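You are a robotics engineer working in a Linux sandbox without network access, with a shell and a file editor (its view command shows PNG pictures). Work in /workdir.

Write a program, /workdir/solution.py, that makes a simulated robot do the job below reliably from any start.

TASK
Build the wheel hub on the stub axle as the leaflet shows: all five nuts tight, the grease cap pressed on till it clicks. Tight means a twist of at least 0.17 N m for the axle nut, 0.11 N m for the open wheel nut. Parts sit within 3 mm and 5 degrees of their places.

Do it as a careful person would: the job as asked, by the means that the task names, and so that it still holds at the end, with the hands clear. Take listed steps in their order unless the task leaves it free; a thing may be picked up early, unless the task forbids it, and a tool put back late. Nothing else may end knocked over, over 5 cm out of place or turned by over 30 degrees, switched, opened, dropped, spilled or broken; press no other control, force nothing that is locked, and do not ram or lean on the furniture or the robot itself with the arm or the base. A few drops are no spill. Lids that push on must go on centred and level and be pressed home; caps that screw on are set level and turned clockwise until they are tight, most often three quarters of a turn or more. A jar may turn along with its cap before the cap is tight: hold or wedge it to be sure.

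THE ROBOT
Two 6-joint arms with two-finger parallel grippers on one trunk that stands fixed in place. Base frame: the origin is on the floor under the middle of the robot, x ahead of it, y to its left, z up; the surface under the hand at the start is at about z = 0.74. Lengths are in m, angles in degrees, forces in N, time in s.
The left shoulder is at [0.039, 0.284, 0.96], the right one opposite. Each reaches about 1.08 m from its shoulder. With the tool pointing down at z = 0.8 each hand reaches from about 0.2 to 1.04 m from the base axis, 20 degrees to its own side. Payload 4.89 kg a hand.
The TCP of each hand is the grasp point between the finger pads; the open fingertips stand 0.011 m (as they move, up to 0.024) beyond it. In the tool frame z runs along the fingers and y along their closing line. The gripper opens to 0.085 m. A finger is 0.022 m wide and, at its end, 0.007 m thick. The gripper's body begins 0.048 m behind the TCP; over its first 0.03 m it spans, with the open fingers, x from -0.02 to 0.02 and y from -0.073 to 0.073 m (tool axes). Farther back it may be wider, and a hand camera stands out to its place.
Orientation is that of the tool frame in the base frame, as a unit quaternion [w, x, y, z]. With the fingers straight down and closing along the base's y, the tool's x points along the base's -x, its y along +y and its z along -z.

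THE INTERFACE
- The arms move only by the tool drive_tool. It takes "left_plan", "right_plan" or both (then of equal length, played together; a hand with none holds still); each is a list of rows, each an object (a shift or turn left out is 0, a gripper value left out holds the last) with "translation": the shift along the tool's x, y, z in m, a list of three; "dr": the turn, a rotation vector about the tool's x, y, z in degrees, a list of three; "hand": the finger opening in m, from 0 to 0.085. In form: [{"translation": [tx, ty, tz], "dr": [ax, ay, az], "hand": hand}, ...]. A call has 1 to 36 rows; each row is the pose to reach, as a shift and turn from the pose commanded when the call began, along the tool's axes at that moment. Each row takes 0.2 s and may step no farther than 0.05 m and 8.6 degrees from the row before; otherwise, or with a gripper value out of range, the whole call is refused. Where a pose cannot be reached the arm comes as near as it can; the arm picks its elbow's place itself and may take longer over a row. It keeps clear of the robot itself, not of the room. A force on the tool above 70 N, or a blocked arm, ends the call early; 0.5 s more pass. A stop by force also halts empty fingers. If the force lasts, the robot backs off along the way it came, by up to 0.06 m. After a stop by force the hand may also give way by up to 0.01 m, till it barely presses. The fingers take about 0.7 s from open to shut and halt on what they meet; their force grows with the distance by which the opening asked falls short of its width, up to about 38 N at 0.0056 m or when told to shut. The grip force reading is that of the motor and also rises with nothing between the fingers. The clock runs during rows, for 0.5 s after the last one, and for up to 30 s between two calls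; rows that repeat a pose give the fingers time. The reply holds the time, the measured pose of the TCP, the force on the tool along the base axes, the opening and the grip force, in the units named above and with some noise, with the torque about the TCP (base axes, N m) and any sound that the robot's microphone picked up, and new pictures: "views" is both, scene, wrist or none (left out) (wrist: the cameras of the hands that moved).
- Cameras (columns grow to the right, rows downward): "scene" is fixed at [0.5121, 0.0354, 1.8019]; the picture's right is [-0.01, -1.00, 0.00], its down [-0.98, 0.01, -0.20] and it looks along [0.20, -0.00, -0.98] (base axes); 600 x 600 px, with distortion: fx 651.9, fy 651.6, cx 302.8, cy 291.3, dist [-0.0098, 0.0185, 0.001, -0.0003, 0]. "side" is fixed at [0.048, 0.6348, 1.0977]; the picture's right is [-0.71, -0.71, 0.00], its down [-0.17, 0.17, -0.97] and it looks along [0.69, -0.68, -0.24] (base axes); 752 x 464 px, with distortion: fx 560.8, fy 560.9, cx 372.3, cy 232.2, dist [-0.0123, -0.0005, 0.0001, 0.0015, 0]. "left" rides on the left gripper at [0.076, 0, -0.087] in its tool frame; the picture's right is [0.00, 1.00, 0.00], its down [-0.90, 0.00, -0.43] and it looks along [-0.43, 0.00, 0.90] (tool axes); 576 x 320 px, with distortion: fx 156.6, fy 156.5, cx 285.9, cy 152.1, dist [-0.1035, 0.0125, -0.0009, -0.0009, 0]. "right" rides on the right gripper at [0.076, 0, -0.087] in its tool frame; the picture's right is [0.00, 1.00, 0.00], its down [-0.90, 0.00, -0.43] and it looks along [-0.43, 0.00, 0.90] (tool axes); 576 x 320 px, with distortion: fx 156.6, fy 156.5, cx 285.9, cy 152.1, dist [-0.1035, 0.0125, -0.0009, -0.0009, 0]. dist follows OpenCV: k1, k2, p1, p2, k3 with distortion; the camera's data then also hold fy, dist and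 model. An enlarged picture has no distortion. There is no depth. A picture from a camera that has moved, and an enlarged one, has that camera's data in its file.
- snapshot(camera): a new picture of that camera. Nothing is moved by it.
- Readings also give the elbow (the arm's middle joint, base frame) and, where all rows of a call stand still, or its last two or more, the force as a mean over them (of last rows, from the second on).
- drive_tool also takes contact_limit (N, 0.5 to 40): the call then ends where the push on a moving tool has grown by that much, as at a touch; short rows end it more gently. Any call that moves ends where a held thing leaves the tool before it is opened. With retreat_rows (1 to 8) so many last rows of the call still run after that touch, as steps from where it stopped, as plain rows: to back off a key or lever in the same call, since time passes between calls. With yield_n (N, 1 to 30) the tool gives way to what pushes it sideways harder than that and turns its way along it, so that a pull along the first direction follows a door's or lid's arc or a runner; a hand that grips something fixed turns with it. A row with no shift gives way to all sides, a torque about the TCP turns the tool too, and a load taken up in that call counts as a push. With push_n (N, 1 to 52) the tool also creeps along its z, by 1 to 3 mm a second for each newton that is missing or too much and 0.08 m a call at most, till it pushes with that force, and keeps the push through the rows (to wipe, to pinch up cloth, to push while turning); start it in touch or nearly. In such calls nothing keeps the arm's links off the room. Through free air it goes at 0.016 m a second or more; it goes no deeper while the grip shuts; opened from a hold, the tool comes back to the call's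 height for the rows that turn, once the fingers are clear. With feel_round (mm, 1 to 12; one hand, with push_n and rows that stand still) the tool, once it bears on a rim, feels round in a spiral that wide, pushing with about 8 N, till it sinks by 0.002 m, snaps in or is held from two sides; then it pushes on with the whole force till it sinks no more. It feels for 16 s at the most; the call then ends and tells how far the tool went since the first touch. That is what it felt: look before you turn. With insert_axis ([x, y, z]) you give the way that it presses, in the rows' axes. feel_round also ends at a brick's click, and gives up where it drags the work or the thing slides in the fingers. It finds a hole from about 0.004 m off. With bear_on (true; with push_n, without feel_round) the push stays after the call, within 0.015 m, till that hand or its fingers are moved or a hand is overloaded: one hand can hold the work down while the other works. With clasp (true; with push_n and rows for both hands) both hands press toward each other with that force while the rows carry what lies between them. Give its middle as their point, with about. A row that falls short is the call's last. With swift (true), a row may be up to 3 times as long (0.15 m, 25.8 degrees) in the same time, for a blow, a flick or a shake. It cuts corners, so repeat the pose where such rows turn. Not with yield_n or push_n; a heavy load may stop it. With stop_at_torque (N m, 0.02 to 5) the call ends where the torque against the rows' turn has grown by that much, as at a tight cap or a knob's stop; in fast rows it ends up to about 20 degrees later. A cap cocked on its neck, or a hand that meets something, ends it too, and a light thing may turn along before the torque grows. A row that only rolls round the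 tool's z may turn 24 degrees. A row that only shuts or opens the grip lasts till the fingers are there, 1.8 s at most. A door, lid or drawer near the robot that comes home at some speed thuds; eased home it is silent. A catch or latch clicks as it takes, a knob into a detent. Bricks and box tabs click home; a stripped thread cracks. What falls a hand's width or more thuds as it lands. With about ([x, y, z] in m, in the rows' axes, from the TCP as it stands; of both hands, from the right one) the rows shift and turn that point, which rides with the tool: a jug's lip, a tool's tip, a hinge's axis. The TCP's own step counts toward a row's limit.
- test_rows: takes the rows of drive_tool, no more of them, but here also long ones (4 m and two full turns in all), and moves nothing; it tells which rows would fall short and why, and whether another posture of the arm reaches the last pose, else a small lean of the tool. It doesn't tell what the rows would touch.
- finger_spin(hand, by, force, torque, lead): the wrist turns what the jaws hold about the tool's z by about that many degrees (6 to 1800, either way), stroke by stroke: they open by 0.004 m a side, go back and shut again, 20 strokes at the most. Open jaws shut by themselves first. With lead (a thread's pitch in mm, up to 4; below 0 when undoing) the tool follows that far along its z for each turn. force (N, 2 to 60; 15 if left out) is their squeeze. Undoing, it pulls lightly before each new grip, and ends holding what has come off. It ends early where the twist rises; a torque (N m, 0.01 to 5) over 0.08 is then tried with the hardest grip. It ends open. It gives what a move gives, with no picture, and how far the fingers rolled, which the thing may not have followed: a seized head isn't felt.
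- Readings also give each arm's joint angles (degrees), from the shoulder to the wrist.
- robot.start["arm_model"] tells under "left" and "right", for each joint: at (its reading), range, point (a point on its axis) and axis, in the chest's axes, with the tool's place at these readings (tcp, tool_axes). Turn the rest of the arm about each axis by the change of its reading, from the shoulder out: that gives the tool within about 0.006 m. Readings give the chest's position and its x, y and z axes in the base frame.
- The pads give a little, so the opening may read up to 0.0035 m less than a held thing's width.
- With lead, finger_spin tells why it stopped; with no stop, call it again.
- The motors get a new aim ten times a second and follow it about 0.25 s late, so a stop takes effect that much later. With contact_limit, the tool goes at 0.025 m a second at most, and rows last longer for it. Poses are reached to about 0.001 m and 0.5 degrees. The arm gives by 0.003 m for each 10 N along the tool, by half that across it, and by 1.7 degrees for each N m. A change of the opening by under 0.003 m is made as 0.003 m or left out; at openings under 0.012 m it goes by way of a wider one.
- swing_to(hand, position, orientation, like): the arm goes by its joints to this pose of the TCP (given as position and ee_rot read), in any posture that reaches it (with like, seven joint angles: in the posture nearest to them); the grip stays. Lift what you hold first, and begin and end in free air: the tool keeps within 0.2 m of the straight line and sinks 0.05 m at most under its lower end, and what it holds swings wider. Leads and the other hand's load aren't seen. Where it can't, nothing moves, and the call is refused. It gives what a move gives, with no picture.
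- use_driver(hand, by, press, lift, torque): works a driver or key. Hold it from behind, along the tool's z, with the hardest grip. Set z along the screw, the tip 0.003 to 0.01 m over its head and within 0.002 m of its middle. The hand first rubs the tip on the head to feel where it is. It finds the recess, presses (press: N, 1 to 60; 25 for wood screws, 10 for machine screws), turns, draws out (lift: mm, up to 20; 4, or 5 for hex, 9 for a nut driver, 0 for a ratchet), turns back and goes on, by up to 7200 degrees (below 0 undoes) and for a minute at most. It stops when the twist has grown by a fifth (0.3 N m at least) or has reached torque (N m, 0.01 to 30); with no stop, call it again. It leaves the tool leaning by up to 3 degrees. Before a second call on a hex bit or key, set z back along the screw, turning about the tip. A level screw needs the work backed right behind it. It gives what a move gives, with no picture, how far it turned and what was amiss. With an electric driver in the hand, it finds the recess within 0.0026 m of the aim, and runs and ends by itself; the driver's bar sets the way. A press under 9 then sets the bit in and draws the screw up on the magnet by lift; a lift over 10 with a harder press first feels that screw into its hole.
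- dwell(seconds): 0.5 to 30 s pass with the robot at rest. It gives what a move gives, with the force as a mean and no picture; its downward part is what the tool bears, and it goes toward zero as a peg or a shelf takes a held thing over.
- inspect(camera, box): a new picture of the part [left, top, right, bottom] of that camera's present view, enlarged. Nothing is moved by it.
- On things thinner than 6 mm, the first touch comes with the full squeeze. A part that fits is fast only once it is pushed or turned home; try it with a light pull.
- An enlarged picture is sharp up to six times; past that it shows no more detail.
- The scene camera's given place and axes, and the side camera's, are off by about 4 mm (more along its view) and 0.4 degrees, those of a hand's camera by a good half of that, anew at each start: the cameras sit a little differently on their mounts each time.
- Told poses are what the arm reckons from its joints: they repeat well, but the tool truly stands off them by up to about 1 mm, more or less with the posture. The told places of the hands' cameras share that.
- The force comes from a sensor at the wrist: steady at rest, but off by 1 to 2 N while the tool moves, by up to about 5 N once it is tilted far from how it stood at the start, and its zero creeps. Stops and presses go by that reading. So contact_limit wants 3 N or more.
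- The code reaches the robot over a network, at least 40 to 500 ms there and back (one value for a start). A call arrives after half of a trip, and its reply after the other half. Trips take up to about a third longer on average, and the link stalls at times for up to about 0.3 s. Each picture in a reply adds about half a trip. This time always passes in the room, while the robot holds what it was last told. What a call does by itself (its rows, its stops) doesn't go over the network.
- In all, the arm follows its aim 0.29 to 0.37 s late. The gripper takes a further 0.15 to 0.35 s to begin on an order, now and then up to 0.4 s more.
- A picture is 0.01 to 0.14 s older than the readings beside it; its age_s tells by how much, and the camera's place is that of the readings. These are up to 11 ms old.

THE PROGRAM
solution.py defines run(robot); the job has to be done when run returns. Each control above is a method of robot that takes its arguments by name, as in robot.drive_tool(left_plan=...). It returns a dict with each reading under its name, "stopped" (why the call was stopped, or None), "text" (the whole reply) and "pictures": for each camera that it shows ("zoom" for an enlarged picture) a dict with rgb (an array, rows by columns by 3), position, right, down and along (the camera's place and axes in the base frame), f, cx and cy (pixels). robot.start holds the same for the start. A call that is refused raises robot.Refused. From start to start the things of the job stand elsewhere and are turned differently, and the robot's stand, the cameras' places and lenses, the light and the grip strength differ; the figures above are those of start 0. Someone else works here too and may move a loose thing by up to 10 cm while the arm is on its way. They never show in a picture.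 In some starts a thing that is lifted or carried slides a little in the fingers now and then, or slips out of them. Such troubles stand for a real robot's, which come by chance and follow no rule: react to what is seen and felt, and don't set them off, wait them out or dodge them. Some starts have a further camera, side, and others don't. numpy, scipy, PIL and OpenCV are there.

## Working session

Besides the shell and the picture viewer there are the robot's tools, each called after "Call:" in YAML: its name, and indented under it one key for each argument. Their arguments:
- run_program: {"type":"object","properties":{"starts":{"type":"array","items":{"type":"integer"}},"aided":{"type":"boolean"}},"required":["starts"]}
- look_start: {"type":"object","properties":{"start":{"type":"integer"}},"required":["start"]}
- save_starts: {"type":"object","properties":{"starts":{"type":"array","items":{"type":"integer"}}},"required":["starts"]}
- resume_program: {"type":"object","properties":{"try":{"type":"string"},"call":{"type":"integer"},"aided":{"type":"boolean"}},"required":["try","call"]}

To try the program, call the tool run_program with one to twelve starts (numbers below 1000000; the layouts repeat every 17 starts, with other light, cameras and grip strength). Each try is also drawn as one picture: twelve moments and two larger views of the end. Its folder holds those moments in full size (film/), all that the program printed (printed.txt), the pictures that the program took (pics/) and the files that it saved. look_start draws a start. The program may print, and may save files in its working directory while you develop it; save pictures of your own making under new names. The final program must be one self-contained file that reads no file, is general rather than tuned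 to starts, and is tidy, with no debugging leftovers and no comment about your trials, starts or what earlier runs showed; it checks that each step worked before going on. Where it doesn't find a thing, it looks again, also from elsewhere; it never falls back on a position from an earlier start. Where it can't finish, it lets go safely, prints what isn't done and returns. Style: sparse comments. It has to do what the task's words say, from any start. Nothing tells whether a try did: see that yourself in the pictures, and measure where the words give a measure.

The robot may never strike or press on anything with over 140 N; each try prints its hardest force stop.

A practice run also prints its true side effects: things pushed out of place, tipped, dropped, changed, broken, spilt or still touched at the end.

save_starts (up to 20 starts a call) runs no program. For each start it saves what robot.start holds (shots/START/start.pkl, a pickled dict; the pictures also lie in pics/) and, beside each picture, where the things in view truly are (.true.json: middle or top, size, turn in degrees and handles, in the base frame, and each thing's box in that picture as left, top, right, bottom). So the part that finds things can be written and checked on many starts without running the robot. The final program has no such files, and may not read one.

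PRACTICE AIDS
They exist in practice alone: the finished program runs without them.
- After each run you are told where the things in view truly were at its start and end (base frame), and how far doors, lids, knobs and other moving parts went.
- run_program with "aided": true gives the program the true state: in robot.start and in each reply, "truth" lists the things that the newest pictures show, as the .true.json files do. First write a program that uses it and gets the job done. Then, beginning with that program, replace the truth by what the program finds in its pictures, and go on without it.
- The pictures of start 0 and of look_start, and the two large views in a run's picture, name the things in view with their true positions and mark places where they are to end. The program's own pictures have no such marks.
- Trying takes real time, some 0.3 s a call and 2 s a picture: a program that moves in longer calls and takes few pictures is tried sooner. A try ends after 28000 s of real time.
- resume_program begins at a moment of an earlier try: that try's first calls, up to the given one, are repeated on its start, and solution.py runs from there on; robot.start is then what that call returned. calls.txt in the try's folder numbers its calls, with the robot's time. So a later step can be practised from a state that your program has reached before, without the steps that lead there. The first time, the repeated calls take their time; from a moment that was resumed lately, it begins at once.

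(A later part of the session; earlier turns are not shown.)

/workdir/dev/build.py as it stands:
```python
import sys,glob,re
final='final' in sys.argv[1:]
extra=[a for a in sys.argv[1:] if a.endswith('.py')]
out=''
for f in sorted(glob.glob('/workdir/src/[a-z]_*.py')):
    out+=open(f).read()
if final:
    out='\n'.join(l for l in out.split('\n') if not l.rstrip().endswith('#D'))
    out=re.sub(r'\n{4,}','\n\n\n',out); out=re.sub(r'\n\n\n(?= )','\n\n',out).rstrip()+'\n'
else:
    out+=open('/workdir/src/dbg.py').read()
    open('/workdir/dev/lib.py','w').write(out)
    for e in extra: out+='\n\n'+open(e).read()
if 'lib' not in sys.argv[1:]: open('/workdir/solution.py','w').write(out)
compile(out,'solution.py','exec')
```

Call:
run_program:
  starts: [135,136,137,138,139,140,141,142,143,144,145,146]

```text
start 135: the program ran to its end; ended at 1574 s after 444 calls; force stops 0; side effects: none; picture: runs/032_start135/film.png
truly, at the start (base frame, m): sealed bearing middle [0.702, 0.138, 0.747], turned 37.0 degrees; sealed bearing middle [1.0, -0.069, 0.747], turned 96.0 degrees; spacer tube middle [0.75, 0.206, 0.751], turned 96.0 degrees; wheel hub middle [0.899, 0.395, 0.766], turned -114.0 degrees; thrust washer middle [0.758, -0.196, 0.759], turned -72.0 degrees; axle nut middle [0.81, -0.038, 0.747], turned 177.0 degrees; grease cap middle [0.866, -0.243, 0.756], turned -42.0 degrees; open wheel nut middle [0.734, -0.281, 0.749], turned 78.0 degrees; open wheel nut middle [0.701, -0.025, 0.749], turned -101.0 degrees; open wheel nut middle [0.988, 0.01, 0.749], turned -12.0 degrees; open wheel nut middle [0.907, -0.088, 0.749], turned -18.0 degrees; washer peg middle [0.758, -0.196, 0.751], turned -72.0 degrees
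truly, at the end (base frame, m): sealed bearing middle [0.82, 0.1, 0.787], turned 31.0 degrees; sealed bearing middle [0.82, 0.1, 0.823], turned 96.0 degrees; spacer tube middle [0.82, 0.1, 0.805], turned 77.0 degrees; wheel hub middle [0.82, 0.099, 0.806], turned -90.0 degrees; thrust washer middle [0.821, 0.1, 0.832], turned -29.0 degrees; axle nut middle [0.82, 0.1, 0.84], turned -145.0 degrees; grease cap middle [0.82, 0.099, 0.84], turned -34.0 degrees; open wheel nut middle [0.771, 0.05, 0.813], turned 137.0 degrees; open wheel nut middle [0.87, 0.149, 0.813], turned -42.0 degrees; open wheel nut middle [0.87, 0.05, 0.813], turned -14.0 degrees; open wheel nut middle [0.771, 0.149, 0.813], turned -15.0 degrees

start 136: the program ran to its end; ended at 1501 s after 446 calls; force stops 0; side effects: none; picture: runs/032_start136/film.png
truly, at the start (base frame, m): sealed bearing middle [0.645, -0.131, 0.747], turned -77.0 degrees; sealed bearing middle [0.553, -0.16, 0.747], turned 85.0 degrees; spacer tube middle [0.641, -0.058, 0.751], turned 158.0 degrees; wheel hub middle [0.659, 0.341, 0.766], turned -17.0 degrees; thrust washer middle [0.675, -0.215, 0.759], turned -114.0 degrees; axle nut middle [0.764, -0.02, 0.747], turned -126.0 degrees; grease cap middle [0.857, -0.003, 0.756], turned 91.0 degrees; open wheel nut middle [0.732, -0.076, 0.749], turned 72.0 degrees; open wheel nut middle [0.793, 0.194, 0.749], turned -164.0 degrees; open wheel nut middle [0.651, 0.006, 0.749], turned -173.0 degrees; open wheel nut middle [0.774, -0.18, 0.749], turned 67.0 degrees; washer peg middle [0.675, -0.215, 0.751], turned -114.0 degrees
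truly, at the end (base frame, m): sealed bearing middle [0.72, 0.1, 0.787], turned -66.0 degrees; sealed bearing middle [0.72, 0.1, 0.823], turned 103.0 degrees; spacer tube middle [0.72, 0.1, 0.805], turned 167.0 degrees; wheel hub middle [0.72, 0.1, 0.806], turned 0.0 degrees; thrust washer middle [0.721, 0.099, 0.831], turned -124.0 degrees; axle nut middle [0.72, 0.1, 0.84], turned -151.0 degrees; grease cap middle [0.72, 0.1, 0.84], turned 57.0 degrees; open wheel nut middle [0.77, 0.15, 0.813], turned 137.0 degrees; open wheel nut middle [0.671, 0.05, 0.813], turned -43.0 degrees; open wheel nut middle [0.671, 0.149, 0.813], turned 166.0 degrees; open wheel nut middle [0.77, 0.051, 0.813], turned 46.0 degrees

start 137: the program ran to its end; ended at 1487 s after 458 calls; force stops 0; side effects: none; picture: runs/032_start137/film.png
truly, at the start (base frame, m): sealed bearing middle [0.912, 0.01, 0.747], turned 24.0 degrees; sealed bearing middle [0.714, -0.118, 0.747], turned -31.0 degrees; spacer tube middle [0.738, 0.166, 0.751], turned -47.0 degrees; wheel hub middle [0.866, 0.425, 0.766], turned 151.0 degrees; thrust washer middle [0.721, -0.26, 0.759], turned -78.0 degrees; axle nut middle [0.78, -0.006, 0.747], turned 125.0 degrees; grease cap middle [0.659, 0.041, 0.756], turned -9.0 degrees; open wheel nut middle [0.826, 0.275, 0.749], turned -155.0 degrees; open wheel nut middle [0.683, 0.196, 0.749], turned -5.0 degrees; open wheel nut middle [0.881, -0.118, 0.749], turned 7.0 degrees; open wheel nut middle [0.806, -0.116, 0.749], turned -9.0 degrees; washer peg middle [0.721, -0.26, 0.751], turned -78.0 degrees
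truly, at the end (base frame, m): sealed bearing middle [0.82, 0.1, 0.823], turned 33.0 degrees; sealed bearing middle [0.82, 0.1, 0.787], turned -16.0 degrees; spacer tube middle [0.82, 0.1, 0.805], turned -65.0 degrees; wheel hub middle [0.82, 0.099, 0.806], turned 90.0 degrees; thrust washer middle [0.82, 0.1, 0.832], turned -23.0 degrees; axle nut middle [0.82, 0.1, 0.84], turned 96.0 degrees; grease cap middle [0.82, 0.099, 0.84], turned 8.0 degrees; open wheel nut middle [0.87, 0.149, 0.813], turned -103.0 degrees; open wheel nut middle [0.771, 0.05, 0.813], turned 77.0 degrees; open wheel nut middle [0.87, 0.05, 0.813], turned 47.0 degrees; open wheel nut middle [0.771, 0.149, 0.813], turned -15.0 degrees
Looking again: the spacer is not where it was seen.

start 138: the program ran to its end; ended at 1551 s after 444 calls; force stops 0; side effects: none; picture: runs/032_start138/film.png
truly, at the start (base frame, m): sealed bearing middle [0.928, 0.181, 0.747], turned -179.0 degrees; sealed bearing middle [0.698, 0.003, 0.747], turned -154.0 degrees; spacer tube middle [0.619, 0.144, 0.751], turned 158.0 degrees; wheel hub middle [0.821, 0.406, 0.766], turned -109.0 degrees; thrust washer middle [0.716, -0.088, 0.759], turned -70.0 degrees; axle nut middle [0.921, 0.1, 0.747], turned -87.0 degrees; grease cap middle [0.848, -0.037, 0.756], turned -107.0 degrees; open wheel nut middle [0.694, 0.249, 0.749], turned 129.0 degrees; open wheel nut middle [0.936, -0.184, 0.749], turned -29.0 degrees; open wheel nut middle [0.729, -0.206, 0.749], turned -121.0 degrees; open wheel nut middle [0.838, -0.152, 0.749], turned 177.0 degrees; washer peg middle [0.716, -0.088, 0.751], turned -70.0 degrees
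truly, at the end (base frame, m): sealed bearing middle [0.77, 0.15, 0.823], turned -169.0 degrees; sealed bearing middle [0.77, 0.15, 0.787], turned -147.0 degrees; spacer tube middle [0.77, 0.149, 0.805], turned 156.0 degrees; wheel hub middle [0.77, 0.15, 0.806], turned -90.0 degrees; thrust washer middle [0.769, 0.15, 0.832], turned -107.0 degrees; axle nut middle [0.77, 0.15, 0.84], turned -74.0 degrees; grease cap middle [0.77, 0.15, 0.84], turned -88.0 degrees; open wheel nut middle [0.82, 0.2, 0.813], turned -164.0 degrees; open wheel nut middle [0.82, 0.101, 0.813], turned -14.0 degrees; open wheel nut middle [0.721, 0.101, 0.813], turned -44.0 degrees; open wheel nut middle [0.721, 0.2, 0.813], turned 166.0 degrees

start 139: the program ran to its end; ended at 1337 s after 365 calls; force stops 0; side effects: none; picture: runs/032_start139/film.png
truly, at the start (base frame, m): sealed bearing middle [0.843, 0.19, 0.747], turned -146.0 degrees; sealed bearing middle [0.601, 0.021, 0.747], turned -19.0 degrees; spacer tube middle [0.695, 0.095, 0.751], turned -20.0 degrees; wheel hub middle [0.724, 0.459, 0.766], turned 153.0 degrees; thrust washer middle [0.716, -0.181, 0.759], turned -109.0 degrees; axle nut middle [0.585, -0.08, 0.747], turned -141.0 degrees; grease cap middle [0.781, 0.054, 0.756], turned -54.0 degrees; open wheel nut middle [0.554, -0.162, 0.749], turned 158.0 degrees; open wheel nut middle [0.584, 0.222, 0.749], turned -111.0 degrees; open wheel nut middle [0.85, -0.049, 0.749], turned -67.0 degrees; open wheel nut middle [0.747, -0.107, 0.749], turned 170.0 degrees; washer peg middle [0.716, -0.181, 0.751], turned -109.0 degrees
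truly, at the end (base frame, m): sealed bearing middle [0.72, 0.2, 0.787], turned -144.0 degrees; sealed bearing middle [0.72, 0.2, 0.823], turned -9.0 degrees; spacer tube middle [0.72, 0.2, 0.805], turned 9.0 degrees; wheel hub middle [0.721, 0.2, 0.806], turned 90.0 degrees; thrust washer middle [0.72, 0.2, 0.832], turned -10.0 degrees; axle nut middle [0.72, 0.2, 0.84], turned -127.0 degrees; grease cap middle [0.721, 0.2, 0.84], turned -42.0 degrees; open wheel nut middle [0.671, 0.249, 0.813], turned 166.0 degrees; open wheel nut middle [0.77, 0.249, 0.813], turned -44.0 degrees; open wheel nut middle [0.77, 0.15, 0.813], turned -73.0 degrees; open wheel nut middle [0.671, 0.15, 0.813], turned -103.0 degrees

start 140: the program ran to its end; ended at 1516 s after 404 calls; force stops 0; side effects: none; picture: runs/032_start140/film.png
truly, at the start (base frame, m): sealed bearing middle [0.784, 0.072, 0.747], turned 154.0 degrees; sealed bearing middle [0.781, -0.136, 0.747], turned 26.0 degrees; spacer tube middle [0.696, -0.314, 0.751], turned 90.0 degrees; wheel hub middle [0.641, 0.377, 0.766], turned -52.0 degrees; thrust washer middle [0.565, -0.291, 0.759], turned -68.0 degrees; axle nut middle [0.76, -0.295, 0.747], turned -22.0 degrees; grease cap middle [0.562, -0.035, 0.756], turned 156.0 degrees; open wheel nut middle [0.849, -0.203, 0.749], turned 78.0 degrees; open wheel nut middle [0.694, -0.053, 0.749], turned -48.0 degrees; open wheel nut middle [0.771, -0.008, 0.749], turned -51.0 degrees; open wheel nut middle [0.949, -0.223, 0.749], turned -37.0 degrees; washer peg middle [0.565, -0.291, 0.751], turned -68.0 degrees
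truly, at the end (base frame, m): sealed bearing middle [0.67, 0.1, 0.787], turned 175.0 degrees; sealed bearing middle [0.67, 0.1, 0.823], turned 48.0 degrees; spacer tube middle [0.67, 0.1, 0.805], turned 112.0 degrees; wheel hub middle [0.67, 0.1, 0.806], turned -90.0 degrees; thrust washer middle [0.67, 0.1, 0.832], turned -22.0 degrees; axle nut middle [0.67, 0.1, 0.84], turned -82.0 degrees; grease cap middle [0.67, 0.1, 0.84], turned 171.0 degrees; open wheel nut middle [0.621, 0.149, 0.813], turned 44.0 degrees; open wheel nut middle [0.621, 0.05, 0.813], turned 77.0 degrees; open wheel nut middle [0.72, 0.149, 0.813], turned 16.0 degrees; open wheel nut middle [0.72, 0.05, 0.813], turned -74.0 degrees; washer peg middle [0.565, -0.291, 0.751], turned -68.0 degrees

start 141: the program ran to its end; ended at 1573 s after 454 calls; force stops 0; side effects: none; picture: runs/032_start141/film.png
truly, at the start (base frame, m): sealed bearing middle [0.816, 0.014, 0.747], turned 54.0 degrees; sealed bearing middle [0.586, 0.214, 0.747], turned -115.0 degrees; spacer tube middle [0.576, 0.037, 0.751], turned -177.0 degrees; wheel hub middle [0.8, 0.366, 0.766], turned 125.0 degrees; thrust washer middle [0.591, -0.136, 0.759], turned -62.0 degrees; axle nut middle [0.924, 0.01, 0.747], turned -130.0 degrees; grease cap middle [0.894, -0.193, 0.756], turned -36.0 degrees; open wheel nut middle [0.723, -0.001, 0.749], turned 23.0 degrees; open wheel nut middle [0.596, -0.06, 0.749], turned 6.0 degrees; open wheel nut middle [0.928, -0.085, 0.749], turned 162.0 degrees; open wheel nut middle [0.771, -0.299, 0.749], turned -147.0 degrees; washer peg middle [0.591, -0.136, 0.751], turned -62.0 degrees
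truly, at the end (base frame, m): sealed bearing middle [0.72, 0.15, 0.823], turned 55.0 degrees; sealed bearing middle [0.72, 0.15, 0.787], turned -119.0 degrees; spacer tube middle [0.72, 0.15, 0.805], turned -174.0 degrees; wheel hub middle [0.72, 0.15, 0.806], turned 90.0 degrees; thrust washer middle [0.72, 0.15, 0.831], turned -26.0 degrees; axle nut middle [0.72, 0.15, 0.84], turned -146.0 degrees; grease cap middle [0.72, 0.15, 0.84], turned -15.0 degrees; open wheel nut middle [0.769, 0.199, 0.813], turned 137.0 degrees; open wheel nut middle [0.671, 0.1, 0.813], turned 137.0 degrees; open wheel nut middle [0.67, 0.199, 0.813], turned 166.0 degrees; open wheel nut middle [0.77, 0.1, 0.813], turned 166.0 degrees
Looking again: the bearing is not where it was seen.

start 142: the program ran to its end; ended at 1850 s after 506 calls; force stops 0; side effects: none; picture: runs/032_start142/film.png
truly, at the start (base frame, m): sealed bearing middle [0.668, 0.014, 0.747], turned 1.0 degrees; sealed bearing middle [0.785, -0.069, 0.747], turned -174.0 degrees; spacer tube middle [0.935, 0.234, 0.751], turned -112.0 degrees; wheel hub middle [0.728, 0.318, 0.766], turned -158.0 degrees; thrust washer middle [0.676, -0.171, 0.759], turned -70.0 degrees; axle nut middle [0.847, -0.026, 0.747], turned -108.0 degrees; grease cap middle [0.919, -0.1, 0.756], turned 97.0 degrees; open wheel nut middle [0.985, 0.041, 0.749], turned 129.0 degrees; open wheel nut middle [0.88, 0.039, 0.749], turned -22.0 degrees; open wheel nut middle [0.92, 0.011, 0.749], turned 15.0 degrees; open wheel nut middle [0.701, 0.153, 0.749], turned -168.0 degrees; washer peg middle [0.676, -0.171, 0.751], turned -70.0 degrees
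truly, at the end (base frame, m): sealed bearing middle [0.82, 0.15, 0.787], turned 9.0 degrees; sealed bearing middle [0.82, 0.15, 0.823], turned -145.0 degrees; spacer tube middle [0.82, 0.15, 0.805], turned -115.0 degrees; wheel hub middle [0.82, 0.15, 0.806], turned -180.0 degrees; thrust washer middle [0.82, 0.149, 0.832], turned -15.0 degrees; axle nut middle [0.82, 0.15, 0.84], turned -66.0 degrees; grease cap middle [0.82, 0.15, 0.84], turned 118.0 degrees; open wheel nut middle [0.87, 0.1, 0.813], turned 106.0 degrees; open wheel nut middle [0.87, 0.199, 0.813], turned 16.0 degrees; open wheel nut middle [0.771, 0.199, 0.813], turned -13.0 degrees; open wheel nut middle [0.771, 0.1, 0.813], turned -104.0 degrees
Looking again: the bearing is not where it was seen.

start 143: the program ran to its end; ended at 1462 s after 454 calls; force stops 0; side effects: none; picture: runs/032_start143/film.png
truly, at the start (base frame, m): sealed bearing middle [0.815, 0.211, 0.747], turned 76.0 degrees; sealed bearing middle [0.748, -0.088, 0.747], turned 128.0 degrees; spacer tube middle [0.712, -0.222, 0.751], turned 111.0 degrees; wheel hub middle [0.65, 0.344, 0.766], turned 88.0 degrees; thrust washer middle [0.613, -0.275, 0.759], turned -101.0 degrees; axle nut middle [0.854, 0.052, 0.747], turned -109.0 degrees; grease cap middle [0.926, -0.259, 0.756], turned 87.0 degrees; open wheel nut middle [0.747, 0.196, 0.749], turned 72.0 degrees; open wheel nut middle [0.548, -0.065, 0.749], turned 148.0 degrees; open wheel nut middle [0.587, -0.018, 0.749], turned 59.0 degrees; open wheel nut middle [0.621, -0.171, 0.749], turned 29.0 degrees; washer peg middle [0.613, -0.275, 0.751], turned -101.0 degrees
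truly, at the end (base frame, m): sealed bearing middle [0.72, 0.1, 0.787], turned 68.0 degrees; sealed bearing middle [0.72, 0.1, 0.823], turned 125.0 degrees; spacer tube middle [0.72, 0.1, 0.805], turned 124.0 degrees; wheel hub middle [0.721, 0.1, 0.806], turned 90.0 degrees; thrust washer middle [0.721, 0.1, 0.832], turned -117.0 degrees; axle nut middle [0.72, 0.1, 0.84], turned -146.0 degrees; grease cap middle [0.721, 0.1, 0.84], turned 103.0 degrees; open wheel nut middle [0.671, 0.051, 0.813], turned -164.0 degrees; open wheel nut middle [0.671, 0.15, 0.813], turned 106.0 degrees; open wheel nut middle [0.77, 0.149, 0.813], turned 136.0 degrees; open wheel nut middle [0.77, 0.05, 0.813], turned -14.0 degrees
Looking again: the spacer slipped out of the fingers.

start 144: the program ran to its end; ended at 1865 s after 544 calls; force stops 0; side effects: none; picture: runs/032_start144/film.png
truly, at the start (base frame, m): sealed bearing middle [0.653, -0.013, 0.747], turned 37.0 degrees; sealed bearing middle [0.923, 0.186, 0.747], turned 43.0 degrees; spacer tube middle [0.864, 0.075, 0.751], turned 177.0 degrees; wheel hub middle [0.726, 0.403, 0.766], turned -78.0 degrees; thrust washer middle [0.673, -0.112, 0.759], turned -99.0 degrees; axle nut middle [0.761, 0.058, 0.747], turned 5.0 degrees; grease cap middle [0.945, -0.17, 0.756], turned 33.0 degrees; open wheel nut middle [1.008, 0.214, 0.749], turned 87.0 degrees; open wheel nut middle [0.775, 0.139, 0.749], turned -130.0 degrees; open wheel nut middle [0.927, 0.313, 0.749], turned 153.0 degrees; open wheel nut middle [0.977, 0.105, 0.749], turned 46.0 degrees; washer peg middle [0.673, -0.112, 0.751], turned -99.0 degrees
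truly, at the end (base frame, m): sealed bearing middle [0.82, 0.25, 0.787], turned 52.0 degrees; sealed bearing middle [0.82, 0.25, 0.823], turned 58.0 degrees; spacer tube middle [0.82, 0.25, 0.805], turned -179.0 degrees; wheel hub middle [0.82, 0.25, 0.806], turned -90.0 degrees; thrust washer middle [0.821, 0.249, 0.832], turned -99.0 degrees; axle nut middle [0.82, 0.25, 0.84], turned -6.0 degrees; grease cap middle [0.82, 0.25, 0.84], turned 70.0 degrees; open wheel nut middle [0.87, 0.2, 0.813], turned 105.0 degrees; open wheel nut middle [0.771, 0.2, 0.813], turned -103.0 degrees; open wheel nut middle [0.87, 0.299, 0.813], turned -163.0 degrees; open wheel nut middle [0.771, 0.299, 0.813], turned -15.0 degrees
Looking again: the bearing slipped out of the fingers.
Looking again: the axle nut slipped out of the fingers.
Looking again: the wheel nut slipped out of the fingers.

start 145: the program ran to its end; ended at 1462 s after 403 calls; force stops 0; side effects: none; picture: runs/032_start145/film.png
truly, at the start (base frame, m): sealed bearing middle [0.651, -0.113, 0.747], turned -54.0 degrees; sealed bearing middle [0.729, -0.059, 0.747], turned -85.0 degrees; spacer tube middle [0.828, 0.056, 0.751], turned -89.0 degrees; wheel hub middle [0.685, 0.317, 0.766], turned 175.0 degrees; thrust washer middle [0.748, -0.144, 0.759], turned -94.0 degrees; axle nut middle [0.62, 0.187, 0.747], turned 118.0 degrees; grease cap middle [0.815, -0.063, 0.756], turned 174.0 degrees; open wheel nut middle [0.61, 0.075, 0.749], turned -161.0 degrees; open wheel nut middle [0.613, 0.128, 0.749], turned -143.0 degrees; open wheel nut middle [0.764, -0.278, 0.749], turned 92.0 degrees; open wheel nut middle [0.628, -0.193, 0.749], turned -43.0 degrees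; washer peg middle [0.748, -0.144, 0.751], turned -94.0 degrees
truly, at the end (base frame, m): sealed bearing middle [0.72, 0.1, 0.787], turned -41.0 degrees; sealed bearing middle [0.72, 0.1, 0.823], turned -63.0 degrees; spacer tube middle [0.72, 0.1, 0.805], turned -106.0 degrees; wheel hub middle [0.721, 0.1, 0.806], turned -180.0 degrees; thrust washer middle [0.721, 0.1, 0.832], turned -24.0 degrees; axle nut middle [0.72, 0.1, 0.84], turned 107.0 degrees; grease cap middle [0.721, 0.1, 0.84], turned -161.0 degrees; open wheel nut middle [0.77, 0.15, 0.813], turned -104.0 degrees; open wheel nut middle [0.671, 0.05, 0.813], turned -103.0 degrees; open wheel nut middle [0.77, 0.051, 0.813], turned 46.0 degrees; open wheel nut middle [0.671, 0.149, 0.813], turned -74.0 degrees

start 146: the program ran to its end; ended at 1488 s after 443 calls; force stops 0; side effects: none; picture: runs/032_start146/film.png
truly, at the start (base frame, m): sealed bearing middle [0.899, -0.13, 0.747], turned 52.0 degrees; sealed bearing middle [0.791, 0.081, 0.747], turned -62.0 degrees; spacer tube middle [0.606, 0.304, 0.751], turned -5.0 degrees; wheel hub middle [0.796, 0.453, 0.766], turned -175.0 degrees; thrust washer middle [0.573, -0.133, 0.759], turned -128.0 degrees; axle nut middle [0.662, 0.011, 0.747], turned -158.0 degrees; grease cap middle [0.981, -0.013, 0.756], turned 20.0 degrees; open wheel nut middle [0.566, 0.24, 0.749], turned 55.0 degrees; open wheel nut middle [0.63, 0.117, 0.749], turned -103.0 degrees; open wheel nut middle [0.674, 0.076, 0.749], turned -21.0 degrees; open wheel nut middle [0.671, -0.087, 0.749], turned 63.0 degrees; washer peg middle [0.573, -0.133, 0.751], turned -128.0 degrees
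truly, at the end (base frame, m): sealed bearing middle [0.72, 0.25, 0.823], turned 89.0 degrees; sealed bearing middle [0.72, 0.25, 0.787], turned -55.0 degrees; spacer tube middle [0.72, 0.25, 0.805], turned -12.0 degrees; wheel hub middle [0.72, 0.25, 0.806], turned 180.0 degrees; thrust washer middle [0.719, 0.25, 0.832], turned -98.0 degrees; axle nut middle [0.72, 0.25, 0.84], turned 176.0 degrees; grease cap middle [0.72, 0.25, 0.84], turned 7.0 degrees; open wheel nut middle [0.67, 0.201, 0.813], turned 75.0 degrees; open wheel nut middle [0.769, 0.299, 0.813], turned -44.0 degrees; open wheel nut middle [0.67, 0.3, 0.813], turned -14.0 degrees; open wheel nut middle [0.769, 0.2, 0.813], turned 106.0 degrees
Looking again: the bearing slipped out of the fingers.
Looking again: the wheel nut slipped out of the fingers.
```

```bash
cd /workdir && ls runs/032_start144 && ls runs/032_start144/pics | wc -l && sed -n '1,6p;380,400p' runs/032_start144/calls.txt | cut -c1-260; cat runs/032_start144/printed.txt; df -h /workdir | tail -1
```

```text
calls.txt
film
film.png
pics
printed.txt
solution.py
350
1 0.3 s inspect
2 1.1 s inspect
3 4.8 s drive_tool
4 8.6 s drive_tool
5 9.0 s inspect
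6 9.7 s inspect
380 1100.9 s drive_tool
381 1101.3 s inspect
382 1102.1 s inspect
383 1105.0 s drive_tool
384 1106.7 s drive_tool
385 1109.9 s drive_tool
386 1175.0 s finger_spin
387 1175.5 s inspect
388 1177.3 s drive_tool
389 1239.2 s finger_spin
390 1239.6 s inspect
391 1241.6 s drive_tool
392 1266.9 s finger_spin
393 1267.3 s inspect
394 1269.1 s drive_tool
395 1270.5 s drive_tool
396 1271.8 s drive_tool
397 1273.0 s drive_tool
398 1275.0 s drive_tool
399 1276.3 s drive_tool
400 1277.9 s drive_tool
Looking again: the bearing slipped out of the fingers.
Looking again: the axle nut slipped out of the fingers.
Looking again: the wheel nut slipped out of the fingers.
/dev/vda        252G   13G   70G  15% /
```

View /workdir/runs/032_start144/film.png

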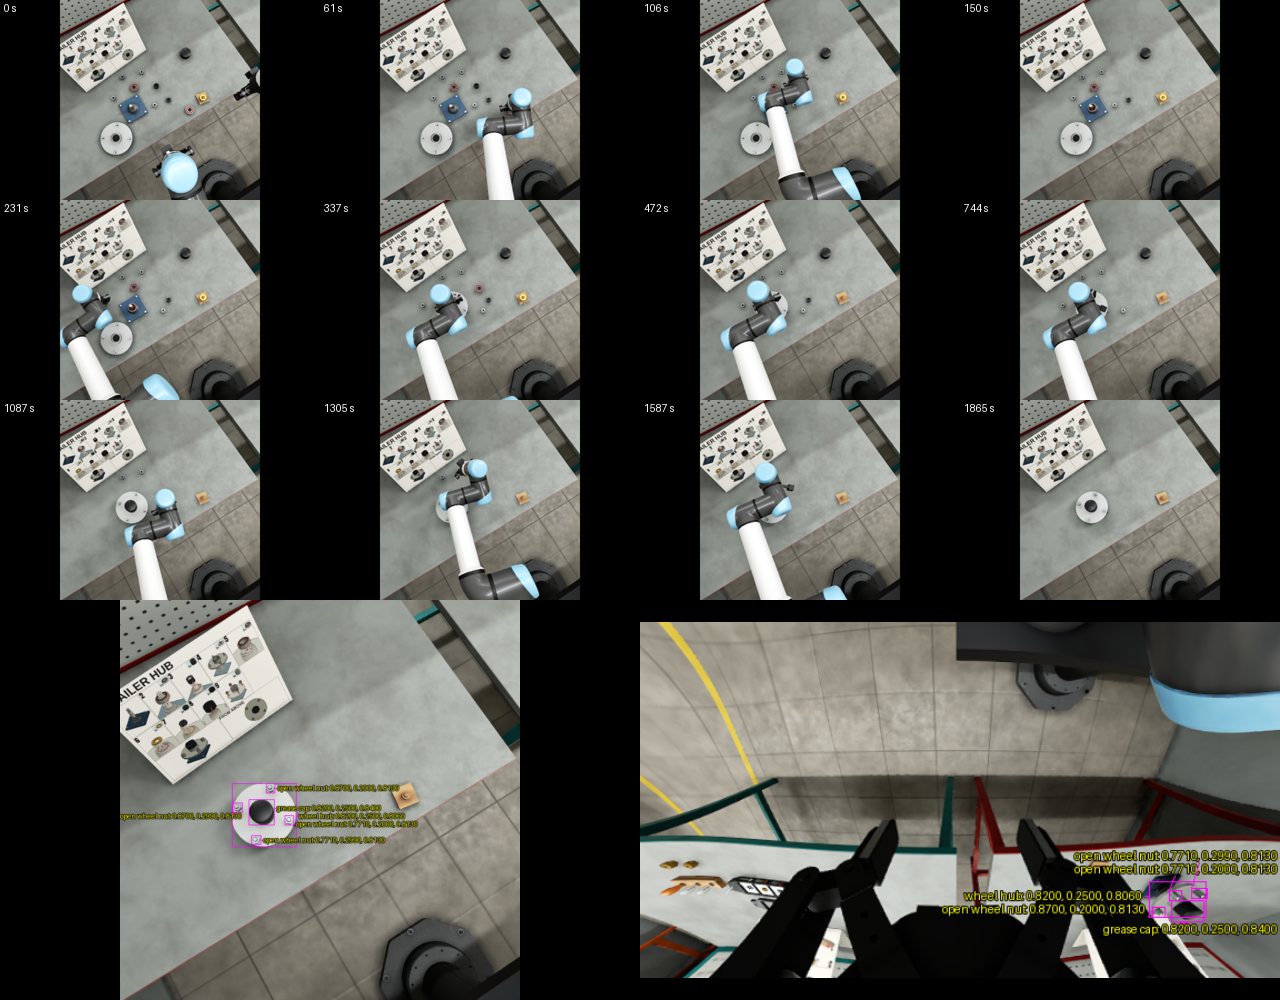

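```bash
cd /workdir && python3 dev/build.py && tail -3 solution.py | cut -c1-100
```

```text
    b.loose, b.fitted, B.scene_error = [_unpack(x) for x in s['loose']], [_unpack(x) for x in s['fit
    if hasattr(B, 'hands'):
        for h, (m, l) in zip(B.hands, s['hands']): h.mount, h.load = _unpack(m), _unpack(l)
```

Call:
run_program:
  starts: [147,148,149,150,151,152,153,154,155,156,157,158]

```text
start 147: the program ran to its end; ended at 1523 s after 407 calls; force stops 0; side effects: none; picture: runs/033_start147/film.png
truly, at the start (base frame, m): sealed bearing middle [0.838, -0.256, 0.747], turned 176.0 degrees; sealed bearing middle [0.654, 0.043, 0.747], turned -109.0 degrees; spacer tube middle [1.025, -0.146, 0.751], turned 54.0 degrees; wheel hub middle [0.817, 0.223, 0.766], turned 65.0 degrees; thrust washer middle [0.657, -0.28, 0.759], turned -122.0 degrees; axle nut middle [0.717, -0.126, 0.747], turned 104.0 degrees; grease cap middle [0.676, -0.033, 0.756], turned 88.0 degrees; open wheel nut middle [0.808, -0.051, 0.749], turned -108.0 degrees; open wheel nut middle [0.89, -0.12, 0.749], turned 41.0 degrees; open wheel nut middle [0.901, -0.221, 0.749], turned 12.0 degrees; open wheel nut middle [0.589, -0.211, 0.749], turned -97.0 degrees; washer peg middle [0.657, -0.28, 0.751], turned -122.0 degrees
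truly, at the end (base frame, m): sealed bearing middle [0.77, 0.1, 0.823], turned -176.0 degrees; sealed bearing middle [0.77, 0.1, 0.787], turned -106.0 degrees; spacer tube middle [0.77, 0.1, 0.805], turned 75.0 degrees; wheel hub middle [0.77, 0.099, 0.806], turned 90.0 degrees; thrust washer middle [0.77, 0.099, 0.832], turned -118.0 degrees; axle nut middle [0.77, 0.1, 0.84], turned 100.0 degrees; grease cap middle [0.77, 0.099, 0.84], turned 75.0 degrees; open wheel nut middle [0.82, 0.149, 0.813], turned 17.0 degrees; open wheel nut middle [0.721, 0.149, 0.813], turned 46.0 degrees; open wheel nut middle [0.82, 0.05, 0.813], turned -15.0 degrees; open wheel nut middle [0.721, 0.05, 0.813], turned -44.0 degrees

start 148: the program ran to its end; ended at 1525 s after 418 calls; force stops 0; side effects: none; picture: runs/033_start148/film.png
truly, at the start (base frame, m): sealed bearing middle [0.914, 0.24, 0.747], turned 113.0 degrees; sealed bearing middle [0.776, 0.006, 0.747], turned -105.0 degrees; spacer tube middle [0.613, 0.292, 0.751], turned 38.0 degrees; wheel hub middle [0.832, 0.393, 0.766], turned -171.0 degrees; thrust washer middle [0.768, -0.079, 0.759], turned -89.0 degrees; axle nut middle [0.686, -0.057, 0.747], turned -97.0 degrees; grease cap middle [0.797, -0.222, 0.756], turned 100.0 degrees; open wheel nut middle [0.846, 0.083, 0.749], turned -134.0 degrees; open wheel nut middle [0.683, 0.038, 0.749], turned -118.0 degrees; open wheel nut middle [0.624, 0.1, 0.749], turned -149.0 degrees; open wheel nut middle [0.903, -0.119, 0.749], turned -113.0 degrees
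truly, at the end (base frame, m): sealed bearing middle [0.77, 0.2, 0.787], turned 114.0 degrees; sealed bearing middle [0.77, 0.2, 0.823], turned -100.0 degrees; spacer tube middle [0.77, 0.2, 0.805], turned 27.0 degrees; wheel hub middle [0.77, 0.2, 0.806], turned -180.0 degrees; thrust washer middle [0.77, 0.2, 0.832], turned -109.0 degrees; axle nut middle [0.77, 0.2, 0.84], turned -139.0 degrees; grease cap middle [0.77, 0.2, 0.84], turned 124.0 degrees; open wheel nut middle [0.721, 0.249, 0.813], turned 46.0 degrees; open wheel nut middle [0.82, 0.25, 0.813], turned -43.0 degrees; open wheel nut middle [0.721, 0.15, 0.813], turned -104.0 degrees; open wheel nut middle [0.82, 0.151, 0.813], turned 44.0 degrees
Looking again: the wheel nut slipped out of the fingers.

start 149: the program ran to its end; ended at 1566 s after 444 calls; force stops 0; side effects: none; picture: runs/033_start149/film.png
truly, at the start (base frame, m): sealed bearing middle [0.567, -0.028, 0.747], turned 81.0 degrees; sealed bearing middle [0.887, -0.04, 0.747], turned 99.0 degrees; spacer tube middle [0.835, 0.132, 0.751], turned -117.0 degrees; wheel hub middle [0.602, 0.153, 0.766], turned 122.0 degrees; thrust washer middle [0.568, -0.15, 0.759], turned -83.0 degrees; axle nut middle [0.76, 0.014, 0.747], turned -14.0 degrees; grease cap middle [0.72, -0.3, 0.756], turned -134.0 degrees; open wheel nut middle [0.685, -0.162, 0.749], turned -122.0 degrees; open wheel nut middle [0.862, 0.056, 0.749], turned -92.0 degrees; open wheel nut middle [0.639, -0.018, 0.749], turned 102.0 degrees; open wheel nut middle [0.851, -0.138, 0.749], turned 19.0 degrees; washer peg middle [0.568, -0.15, 0.751], turned -83.0 degrees
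truly, at the end (base frame, m): sealed bearing middle [0.72, 0.15, 0.823], turned 89.0 degrees; sealed bearing middle [0.72, 0.15, 0.787], turned 116.0 degrees; spacer tube middle [0.72, 0.15, 0.805], turned -102.0 degrees; wheel hub middle [0.72, 0.15, 0.806], turned 90.0 degrees; thrust washer middle [0.719, 0.15, 0.832], turned -32.0 degrees; axle nut middle [0.72, 0.15, 0.84], turned -18.0 degrees; grease cap middle [0.72, 0.15, 0.84], turned -107.0 degrees; open wheel nut middle [0.77, 0.199, 0.813], turned -44.0 degrees; open wheel nut middle [0.671, 0.199, 0.813], turned -135.0 degrees; open wheel nut middle [0.671, 0.1, 0.813], turned -165.0 degrees; open wheel nut middle [0.77, 0.1, 0.813], turned -15.0 degrees
Looking again: the axle nut is not where it was seen.
Looking again: the wheel nut slipped out of the fingers.

start 150: the program ran to its end; ended at 1744 s after 472 calls; force stops 0; side effects: none; picture: runs/033_start150/film.png
truly, at the start (base frame, m): sealed bearing middle [0.787, -0.142, 0.747], turned -62.0 degrees; sealed bearing middle [0.897, 0.046, 0.747], turned -113.0 degrees; spacer tube middle [0.899, 0.193, 0.751], turned 132.0 degrees; wheel hub middle [0.849, 0.46, 0.766], turned -57.0 degrees; thrust washer middle [0.655, -0.176, 0.759], turned -82.0 degrees; axle nut middle [0.745, -0.244, 0.747], turned 139.0 degrees; grease cap middle [0.717, 0.029, 0.756], turned 5.0 degrees; open wheel nut middle [0.9, -0.25, 0.749], turned -90.0 degrees; open wheel nut middle [0.678, 0.229, 0.749], turned -151.0 degrees; open wheel nut middle [0.703, -0.105, 0.749], turned -28.0 degrees; open wheel nut middle [0.851, -0.063, 0.749], turned 174.0 degrees; washer peg middle [0.655, -0.176, 0.751], turned -82.0 degrees
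truly, at the end (base frame, m): sealed bearing middle [0.77, 0.15, 0.823], turned -53.0 degrees; sealed bearing middle [0.77, 0.15, 0.787], turned -117.0 degrees; spacer tube middle [0.77, 0.149, 0.805], turned 126.0 degrees; wheel hub middle [0.77, 0.15, 0.806], turned -90.0 degrees; thrust washer middle [0.77, 0.149, 0.832], turned -26.0 degrees; axle nut middle [0.77, 0.15, 0.84], turned 99.0 degrees; grease cap middle [0.77, 0.15, 0.84], turned 16.0 degrees; open wheel nut middle [0.82, 0.1, 0.813], turned -134.0 degrees; open wheel nut middle [0.82, 0.199, 0.813], turned -103.0 degrees; open wheel nut middle [0.721, 0.1, 0.813], turned 16.0 degrees; open wheel nut middle [0.721, 0.199, 0.813], turned 166.0 degrees

start 151: the program ran to its end; ended at 1701 s after 432 calls; force stops 0; side effects: none; picture: runs/033_start151/film.png
truly, at the start (base frame, m): sealed bearing middle [0.737, -0.095, 0.747], turned -13.0 degrees; sealed bearing middle [0.629, -0.081, 0.747], turned 3.0 degrees; spacer tube middle [0.726, -0.337, 0.751], turned 112.0 degrees; wheel hub middle [0.668, 0.229, 0.766], turned 24.0 degrees; thrust washer middle [0.651, -0.259, 0.759], turned -87.0 degrees; axle nut middle [0.535, -0.116, 0.747], turned -17.0 degrees; grease cap middle [0.886, -0.155, 0.756], turned -102.0 degrees; open wheel nut middle [0.768, -0.16, 0.749], turned 39.0 degrees; open wheel nut middle [0.62, -0.33, 0.749], turned -43.0 degrees; open wheel nut middle [0.552, -0.352, 0.749], turned -134.0 degrees; open wheel nut middle [0.796, -0.269, 0.749], turned -81.0 degrees; washer peg middle [0.651, -0.259, 0.751], turned -87.0 degrees
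truly, at the end (base frame, m): sealed bearing middle [0.72, 0.05, 0.787], turned -4.0 degrees; sealed bearing middle [0.72, 0.05, 0.823], turned -24.0 degrees; spacer tube middle [0.72, 0.05, 0.805], turned 119.0 degrees; wheel hub middle [0.72, 0.05, 0.806], turned 0.0 degrees; thrust washer middle [0.72, 0.049, 0.832], turned -22.0 degrees; axle nut middle [0.72, 0.05, 0.84], turned -20.0 degrees; grease cap middle [0.72, 0.05, 0.84], turned -81.0 degrees; open wheel nut middle [0.77, 0.099, 0.813], turned 136.0 degrees; open wheel nut middle [0.671, 0.099, 0.813], turned -134.0 degrees; open wheel nut middle [0.671, 0.0, 0.813], turned -103.0 degrees; open wheel nut middle [0.77, 0.0, 0.813], turned -73.0 degrees

start 152: the program ran to its end; ended at 1598 s after 481 calls; force stops 0; side effects: none; picture: runs/033_start152/film.png
truly, at the start (base frame, m): sealed bearing middle [0.702, 0.138, 0.747], turned 37.0 degrees; sealed bearing middle [1.0, -0.069, 0.747], turned 96.0 degrees; spacer tube middle [0.75, 0.206, 0.751], turned 96.0 degrees; wheel hub middle [0.899, 0.395, 0.766], turned -114.0 degrees; thrust washer middle [0.758, -0.196, 0.759], turned -72.0 degrees; axle nut middle [0.81, -0.038, 0.747], turned 177.0 degrees; grease cap middle [0.866, -0.243, 0.756], turned -42.0 degrees; open wheel nut middle [0.734, -0.281, 0.749], turned 78.0 degrees; open wheel nut middle [0.701, -0.025, 0.749], turned -101.0 degrees; open wheel nut middle [0.988, 0.01, 0.749], turned -12.0 degrees; open wheel nut middle [0.907, -0.088, 0.749], turned -18.0 degrees; washer peg middle [0.758, -0.196, 0.751], turned -72.0 degrees
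truly, at the end (base frame, m): sealed bearing middle [0.82, 0.1, 0.787], turned 30.0 degrees; sealed bearing middle [0.82, 0.1, 0.823], turned 110.0 degrees; spacer tube middle [0.82, 0.099, 0.805], turned 76.0 degrees; wheel hub middle [0.82, 0.099, 0.806], turned -90.0 degrees; thrust washer middle [0.82, 0.099, 0.831], turned -31.0 degrees; axle nut middle [0.82, 0.1, 0.84], turned -148.0 degrees; grease cap middle [0.82, 0.099, 0.84], turned -34.0 degrees; open wheel nut middle [0.771, 0.05, 0.813], turned 136.0 degrees; open wheel nut middle [0.87, 0.149, 0.813], turned -43.0 degrees; open wheel nut middle [0.771, 0.149, 0.813], turned -16.0 degrees; open wheel nut middle [0.87, 0.05, 0.813], turned -14.0 degrees
Looking again: the wheel nut is not where it was seen.

start 153: the program ran to its end; ended at 1554 s after 486 calls; force stops 0; side effects: none; picture: runs/033_start153/film.png
truly, at the start (base frame, m): sealed bearing middle [0.645, -0.131, 0.747], turned -77.0 degrees; sealed bearing middle [0.553, -0.16, 0.747], turned 85.0 degrees; spacer tube middle [0.641, -0.058, 0.751], turned 158.0 degrees; wheel hub middle [0.659, 0.341, 0.766], turned -17.0 degrees; thrust washer middle [0.675, -0.215, 0.759], turned -114.0 degrees; axle nut middle [0.764, -0.02, 0.747], turned -126.0 degrees; grease cap middle [0.857, -0.003, 0.756], turned 91.0 degrees; open wheel nut middle [0.732, -0.076, 0.749], turned 72.0 degrees; open wheel nut middle [0.793, 0.194, 0.749], turned -164.0 degrees; open wheel nut middle [0.651, 0.006, 0.749], turned -173.0 degrees; open wheel nut middle [0.774, -0.18, 0.749], turned 67.0 degrees; washer peg middle [0.675, -0.215, 0.751], turned -114.0 degrees
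truly, at the end (base frame, m): sealed bearing middle [0.72, 0.1, 0.787], turned -66.0 degrees; sealed bearing middle [0.72, 0.1, 0.823], turned 102.0 degrees; spacer tube middle [0.72, 0.1, 0.805], turned 166.0 degrees; wheel hub middle [0.72, 0.1, 0.806], turned 0.0 degrees; thrust washer middle [0.72, 0.1, 0.831], turned -127.0 degrees; axle nut middle [0.72, 0.1, 0.84], turned -154.0 degrees; grease cap middle [0.72, 0.1, 0.84], turned 58.0 degrees; open wheel nut middle [0.77, 0.149, 0.813], turned 139.0 degrees; open wheel nut middle [0.671, 0.051, 0.813], turned -43.0 degrees; open wheel nut middle [0.671, 0.15, 0.813], turned 165.0 degrees; open wheel nut middle [0.77, 0.05, 0.813], turned 45.0 degrees
Looking again: the bearing slipped out of the fingers.

start 154: the program ran to its end; ended at 1514 s after 409 calls; force stops 0; side effects: none; picture: runs/033_start154/film.png
truly, at the start (base frame, m): sealed bearing middle [0.912, 0.01, 0.747], turned 24.0 degrees; sealed bearing middle [0.714, -0.118, 0.747], turned -31.0 degrees; spacer tube middle [0.738, 0.166, 0.751], turned -47.0 degrees; wheel hub middle [0.866, 0.425, 0.766], turned 151.0 degrees; thrust washer middle [0.721, -0.26, 0.759], turned -78.0 degrees; axle nut middle [0.78, -0.006, 0.747], turned 125.0 degrees; grease cap middle [0.659, 0.041, 0.756], turned -9.0 degrees; open wheel nut middle [0.826, 0.275, 0.749], turned -155.0 degrees; open wheel nut middle [0.683, 0.196, 0.749], turned -5.0 degrees; open wheel nut middle [0.881, -0.118, 0.749], turned 7.0 degrees; open wheel nut middle [0.806, -0.116, 0.749], turned -9.0 degrees; washer peg middle [0.721, -0.26, 0.751], turned -78.0 degrees
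truly, at the end (base frame, m): sealed bearing middle [0.82, 0.1, 0.823], turned 38.0 degrees; sealed bearing middle [0.82, 0.1, 0.787], turned -16.0 degrees; spacer tube middle [0.82, 0.1, 0.805], turned -55.0 degrees; wheel hub middle [0.82, 0.1, 0.806], turned 90.0 degrees; thrust washer middle [0.82, 0.1, 0.832], turned -13.0 degrees; axle nut middle [0.82, 0.1, 0.84], turned 103.0 degrees; grease cap middle [0.82, 0.1, 0.84], turned -3.0 degrees; open wheel nut middle [0.87, 0.149, 0.813], turned 46.0 degrees; open wheel nut middle [0.771, 0.051, 0.813], turned 168.0 degrees; open wheel nut middle [0.87, 0.05, 0.813], turned -13.0 degrees; open wheel nut middle [0.771, 0.15, 0.813], turned -15.0 degrees

start 155: the program ran to its end; ended at 1556 s after 454 calls; force stops 0; side effects: none; picture: runs/033_start155/film.png
truly, at the start (base frame, m): sealed bearing middle [0.928, 0.181, 0.747], turned -179.0 degrees; sealed bearing middle [0.698, 0.003, 0.747], turned -154.0 degrees; spacer tube middle [0.619, 0.144, 0.751], turned 158.0 degrees; wheel hub middle [0.821, 0.406, 0.766], turned -109.0 degrees; thrust washer middle [0.716, -0.088, 0.759], turned -70.0 degrees; axle nut middle [0.921, 0.1, 0.747], turned -87.0 degrees; grease cap middle [0.848, -0.037, 0.756], turned -107.0 degrees; open wheel nut middle [0.694, 0.249, 0.749], turned 129.0 degrees; open wheel nut middle [0.936, -0.184, 0.749], turned -29.0 degrees; open wheel nut middle [0.729, -0.206, 0.749], turned -121.0 degrees; open wheel nut middle [0.838, -0.152, 0.749], turned 177.0 degrees; washer peg middle [0.716, -0.088, 0.751], turned -70.0 degrees
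truly, at the end (base frame, m): sealed bearing middle [0.77, 0.15, 0.823], turned 156.0 degrees; sealed bearing middle [0.77, 0.15, 0.787], turned -147.0 degrees; spacer tube middle [0.77, 0.15, 0.805], turned 153.0 degrees; wheel hub middle [0.77, 0.15, 0.806], turned -90.0 degrees; thrust washer middle [0.77, 0.15, 0.832], turned -109.0 degrees; axle nut middle [0.77, 0.15, 0.84], turned -75.0 degrees; grease cap middle [0.77, 0.15, 0.84], turned -87.0 degrees; open wheel nut middle [0.819, 0.2, 0.813], turned -163.0 degrees; open wheel nut middle [0.82, 0.101, 0.813], turned -13.0 degrees; open wheel nut middle [0.721, 0.1, 0.813], turned -43.0 degrees; open wheel nut middle [0.72, 0.199, 0.813], turned 166.0 degrees

start 156: the program ran to its end; ended at 1405 s after 365 calls; force stops 0; side effects: none; picture: runs/033_start156/film.png
truly, at the start (base frame, m): sealed bearing middle [0.843, 0.19, 0.747], turned -146.0 degrees; sealed bearing middle [0.601, 0.021, 0.747], turned -19.0 degrees; spacer tube middle [0.695, 0.095, 0.751], turned -20.0 degrees; wheel hub middle [0.724, 0.459, 0.766], turned 153.0 degrees; thrust washer middle [0.716, -0.181, 0.759], turned -109.0 degrees; axle nut middle [0.585, -0.08, 0.747], turned -141.0 degrees; grease cap middle [0.781, 0.054, 0.756], turned -54.0 degrees; open wheel nut middle [0.554, -0.162, 0.749], turned 158.0 degrees; open wheel nut middle [0.584, 0.222, 0.749], turned -111.0 degrees; open wheel nut middle [0.85, -0.049, 0.749], turned -67.0 degrees; open wheel nut middle [0.747, -0.107, 0.749], turned 170.0 degrees; washer peg middle [0.716, -0.181, 0.751], turned -109.0 degrees
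truly, at the end (base frame, m): sealed bearing middle [0.72, 0.2, 0.787], turned -145.0 degrees; sealed bearing middle [0.72, 0.2, 0.823], turned -17.0 degrees; spacer tube middle [0.72, 0.2, 0.805], turned 7.0 degrees; wheel hub middle [0.72, 0.199, 0.806], turned 90.0 degrees; thrust washer middle [0.72, 0.199, 0.832], turned -19.0 degrees; axle nut middle [0.72, 0.2, 0.84], turned -138.0 degrees; grease cap middle [0.72, 0.199, 0.84], turned -40.0 degrees; open wheel nut middle [0.67, 0.248, 0.813], turned 166.0 degrees; open wheel nut middle [0.769, 0.249, 0.813], turned -43.0 degrees; open wheel nut middle [0.77, 0.15, 0.813], turned -73.0 degrees; open wheel nut middle [0.671, 0.149, 0.813], turned -103.0 degrees

start 157: the program ran to its end; ended at 1596 s after 455 calls; force stops 0; side effects: none; picture: runs/033_start157/film.png
truly, at the start (base frame, m): sealed bearing middle [0.784, 0.072, 0.747], turned 154.0 degrees; sealed bearing middle [0.781, -0.136, 0.747], turned 26.0 degrees; spacer tube middle [0.696, -0.314, 0.751], turned 90.0 degrees; wheel hub middle [0.641, 0.377, 0.766], turned -52.0 degrees; thrust washer middle [0.565, -0.291, 0.759], turned -68.0 degrees; axle nut middle [0.76, -0.295, 0.747], turned -22.0 degrees; grease cap middle [0.562, -0.035, 0.756], turned 156.0 degrees; open wheel nut middle [0.849, -0.203, 0.749], turned 78.0 degrees; open wheel nut middle [0.694, -0.053, 0.749], turned -48.0 degrees; open wheel nut middle [0.771, -0.008, 0.749], turned -51.0 degrees; open wheel nut middle [0.949, -0.223, 0.749], turned -37.0 degrees; washer peg middle [0.565, -0.291, 0.751], turned -68.0 degrees
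truly, at the end (base frame, m): sealed bearing middle [0.67, 0.1, 0.787], turned 174.0 degrees; sealed bearing middle [0.67, 0.1, 0.823], turned 43.0 degrees; spacer tube middle [0.67, 0.1, 0.805], turned 110.0 degrees; wheel hub middle [0.671, 0.1, 0.806], turned -90.0 degrees; thrust washer middle [0.67, 0.1, 0.831], turned -27.0 degrees; axle nut middle [0.67, 0.1, 0.84], turned -92.0 degrees; grease cap middle [0.671, 0.1, 0.84], turned 171.0 degrees; open wheel nut middle [0.621, 0.15, 0.813], turned 46.0 degrees; open wheel nut middle [0.621, 0.051, 0.813], turned 77.0 degrees; open wheel nut middle [0.72, 0.15, 0.813], turned 16.0 degrees; open wheel nut middle [0.72, 0.051, 0.813], turned -74.0 degrees; washer peg middle [0.565, -0.291, 0.751], turned -68.0 degrees
Looking again: the bearing slipped out of the fingers.

start 158: the program ran to its end; ended at 1637 s after 409 calls; force stops 0; side effects: none; picture: runs/033_start158/film.png
truly, at the start (base frame, m): sealed bearing middle [0.816, 0.014, 0.747], turned 54.0 degrees; sealed bearing middle [0.586, 0.214, 0.747], turned -115.0 degrees; spacer tube middle [0.576, 0.037, 0.751], turned -177.0 degrees; wheel hub middle [0.8, 0.366, 0.766], turned 125.0 degrees; thrust washer middle [0.591, -0.136, 0.759], turned -62.0 degrees; axle nut middle [0.924, 0.01, 0.747], turned -130.0 degrees; grease cap middle [0.894, -0.193, 0.756], turned -36.0 degrees; open wheel nut middle [0.723, -0.001, 0.749], turned 23.0 degrees; open wheel nut middle [0.596, -0.06, 0.749], turned 6.0 degrees; open wheel nut middle [0.928, -0.085, 0.749], turned 162.0 degrees; open wheel nut middle [0.771, -0.299, 0.749], turned -147.0 degrees; washer peg middle [0.591, -0.136, 0.751], turned -62.0 degrees
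truly, at the end (base frame, m): sealed bearing middle [0.72, 0.15, 0.823], turned 60.0 degrees; sealed bearing middle [0.72, 0.15, 0.787], turned -118.0 degrees; spacer tube middle [0.72, 0.15, 0.805], turned -172.0 degrees; wheel hub middle [0.72, 0.15, 0.806], turned 90.0 degrees; thrust washer middle [0.72, 0.149, 0.832], turned -24.0 degrees; axle nut middle [0.72, 0.15, 0.84], turned -137.0 degrees; grease cap middle [0.72, 0.15, 0.84], turned -17.0 degrees; open wheel nut middle [0.77, 0.199, 0.813], turned 137.0 degrees; open wheel nut middle [0.671, 0.1, 0.813], turned 76.0 degrees; open wheel nut middle [0.671, 0.199, 0.813], turned 165.0 degrees; open wheel nut middle [0.77, 0.1, 0.813], turned 166.0 degrees
```

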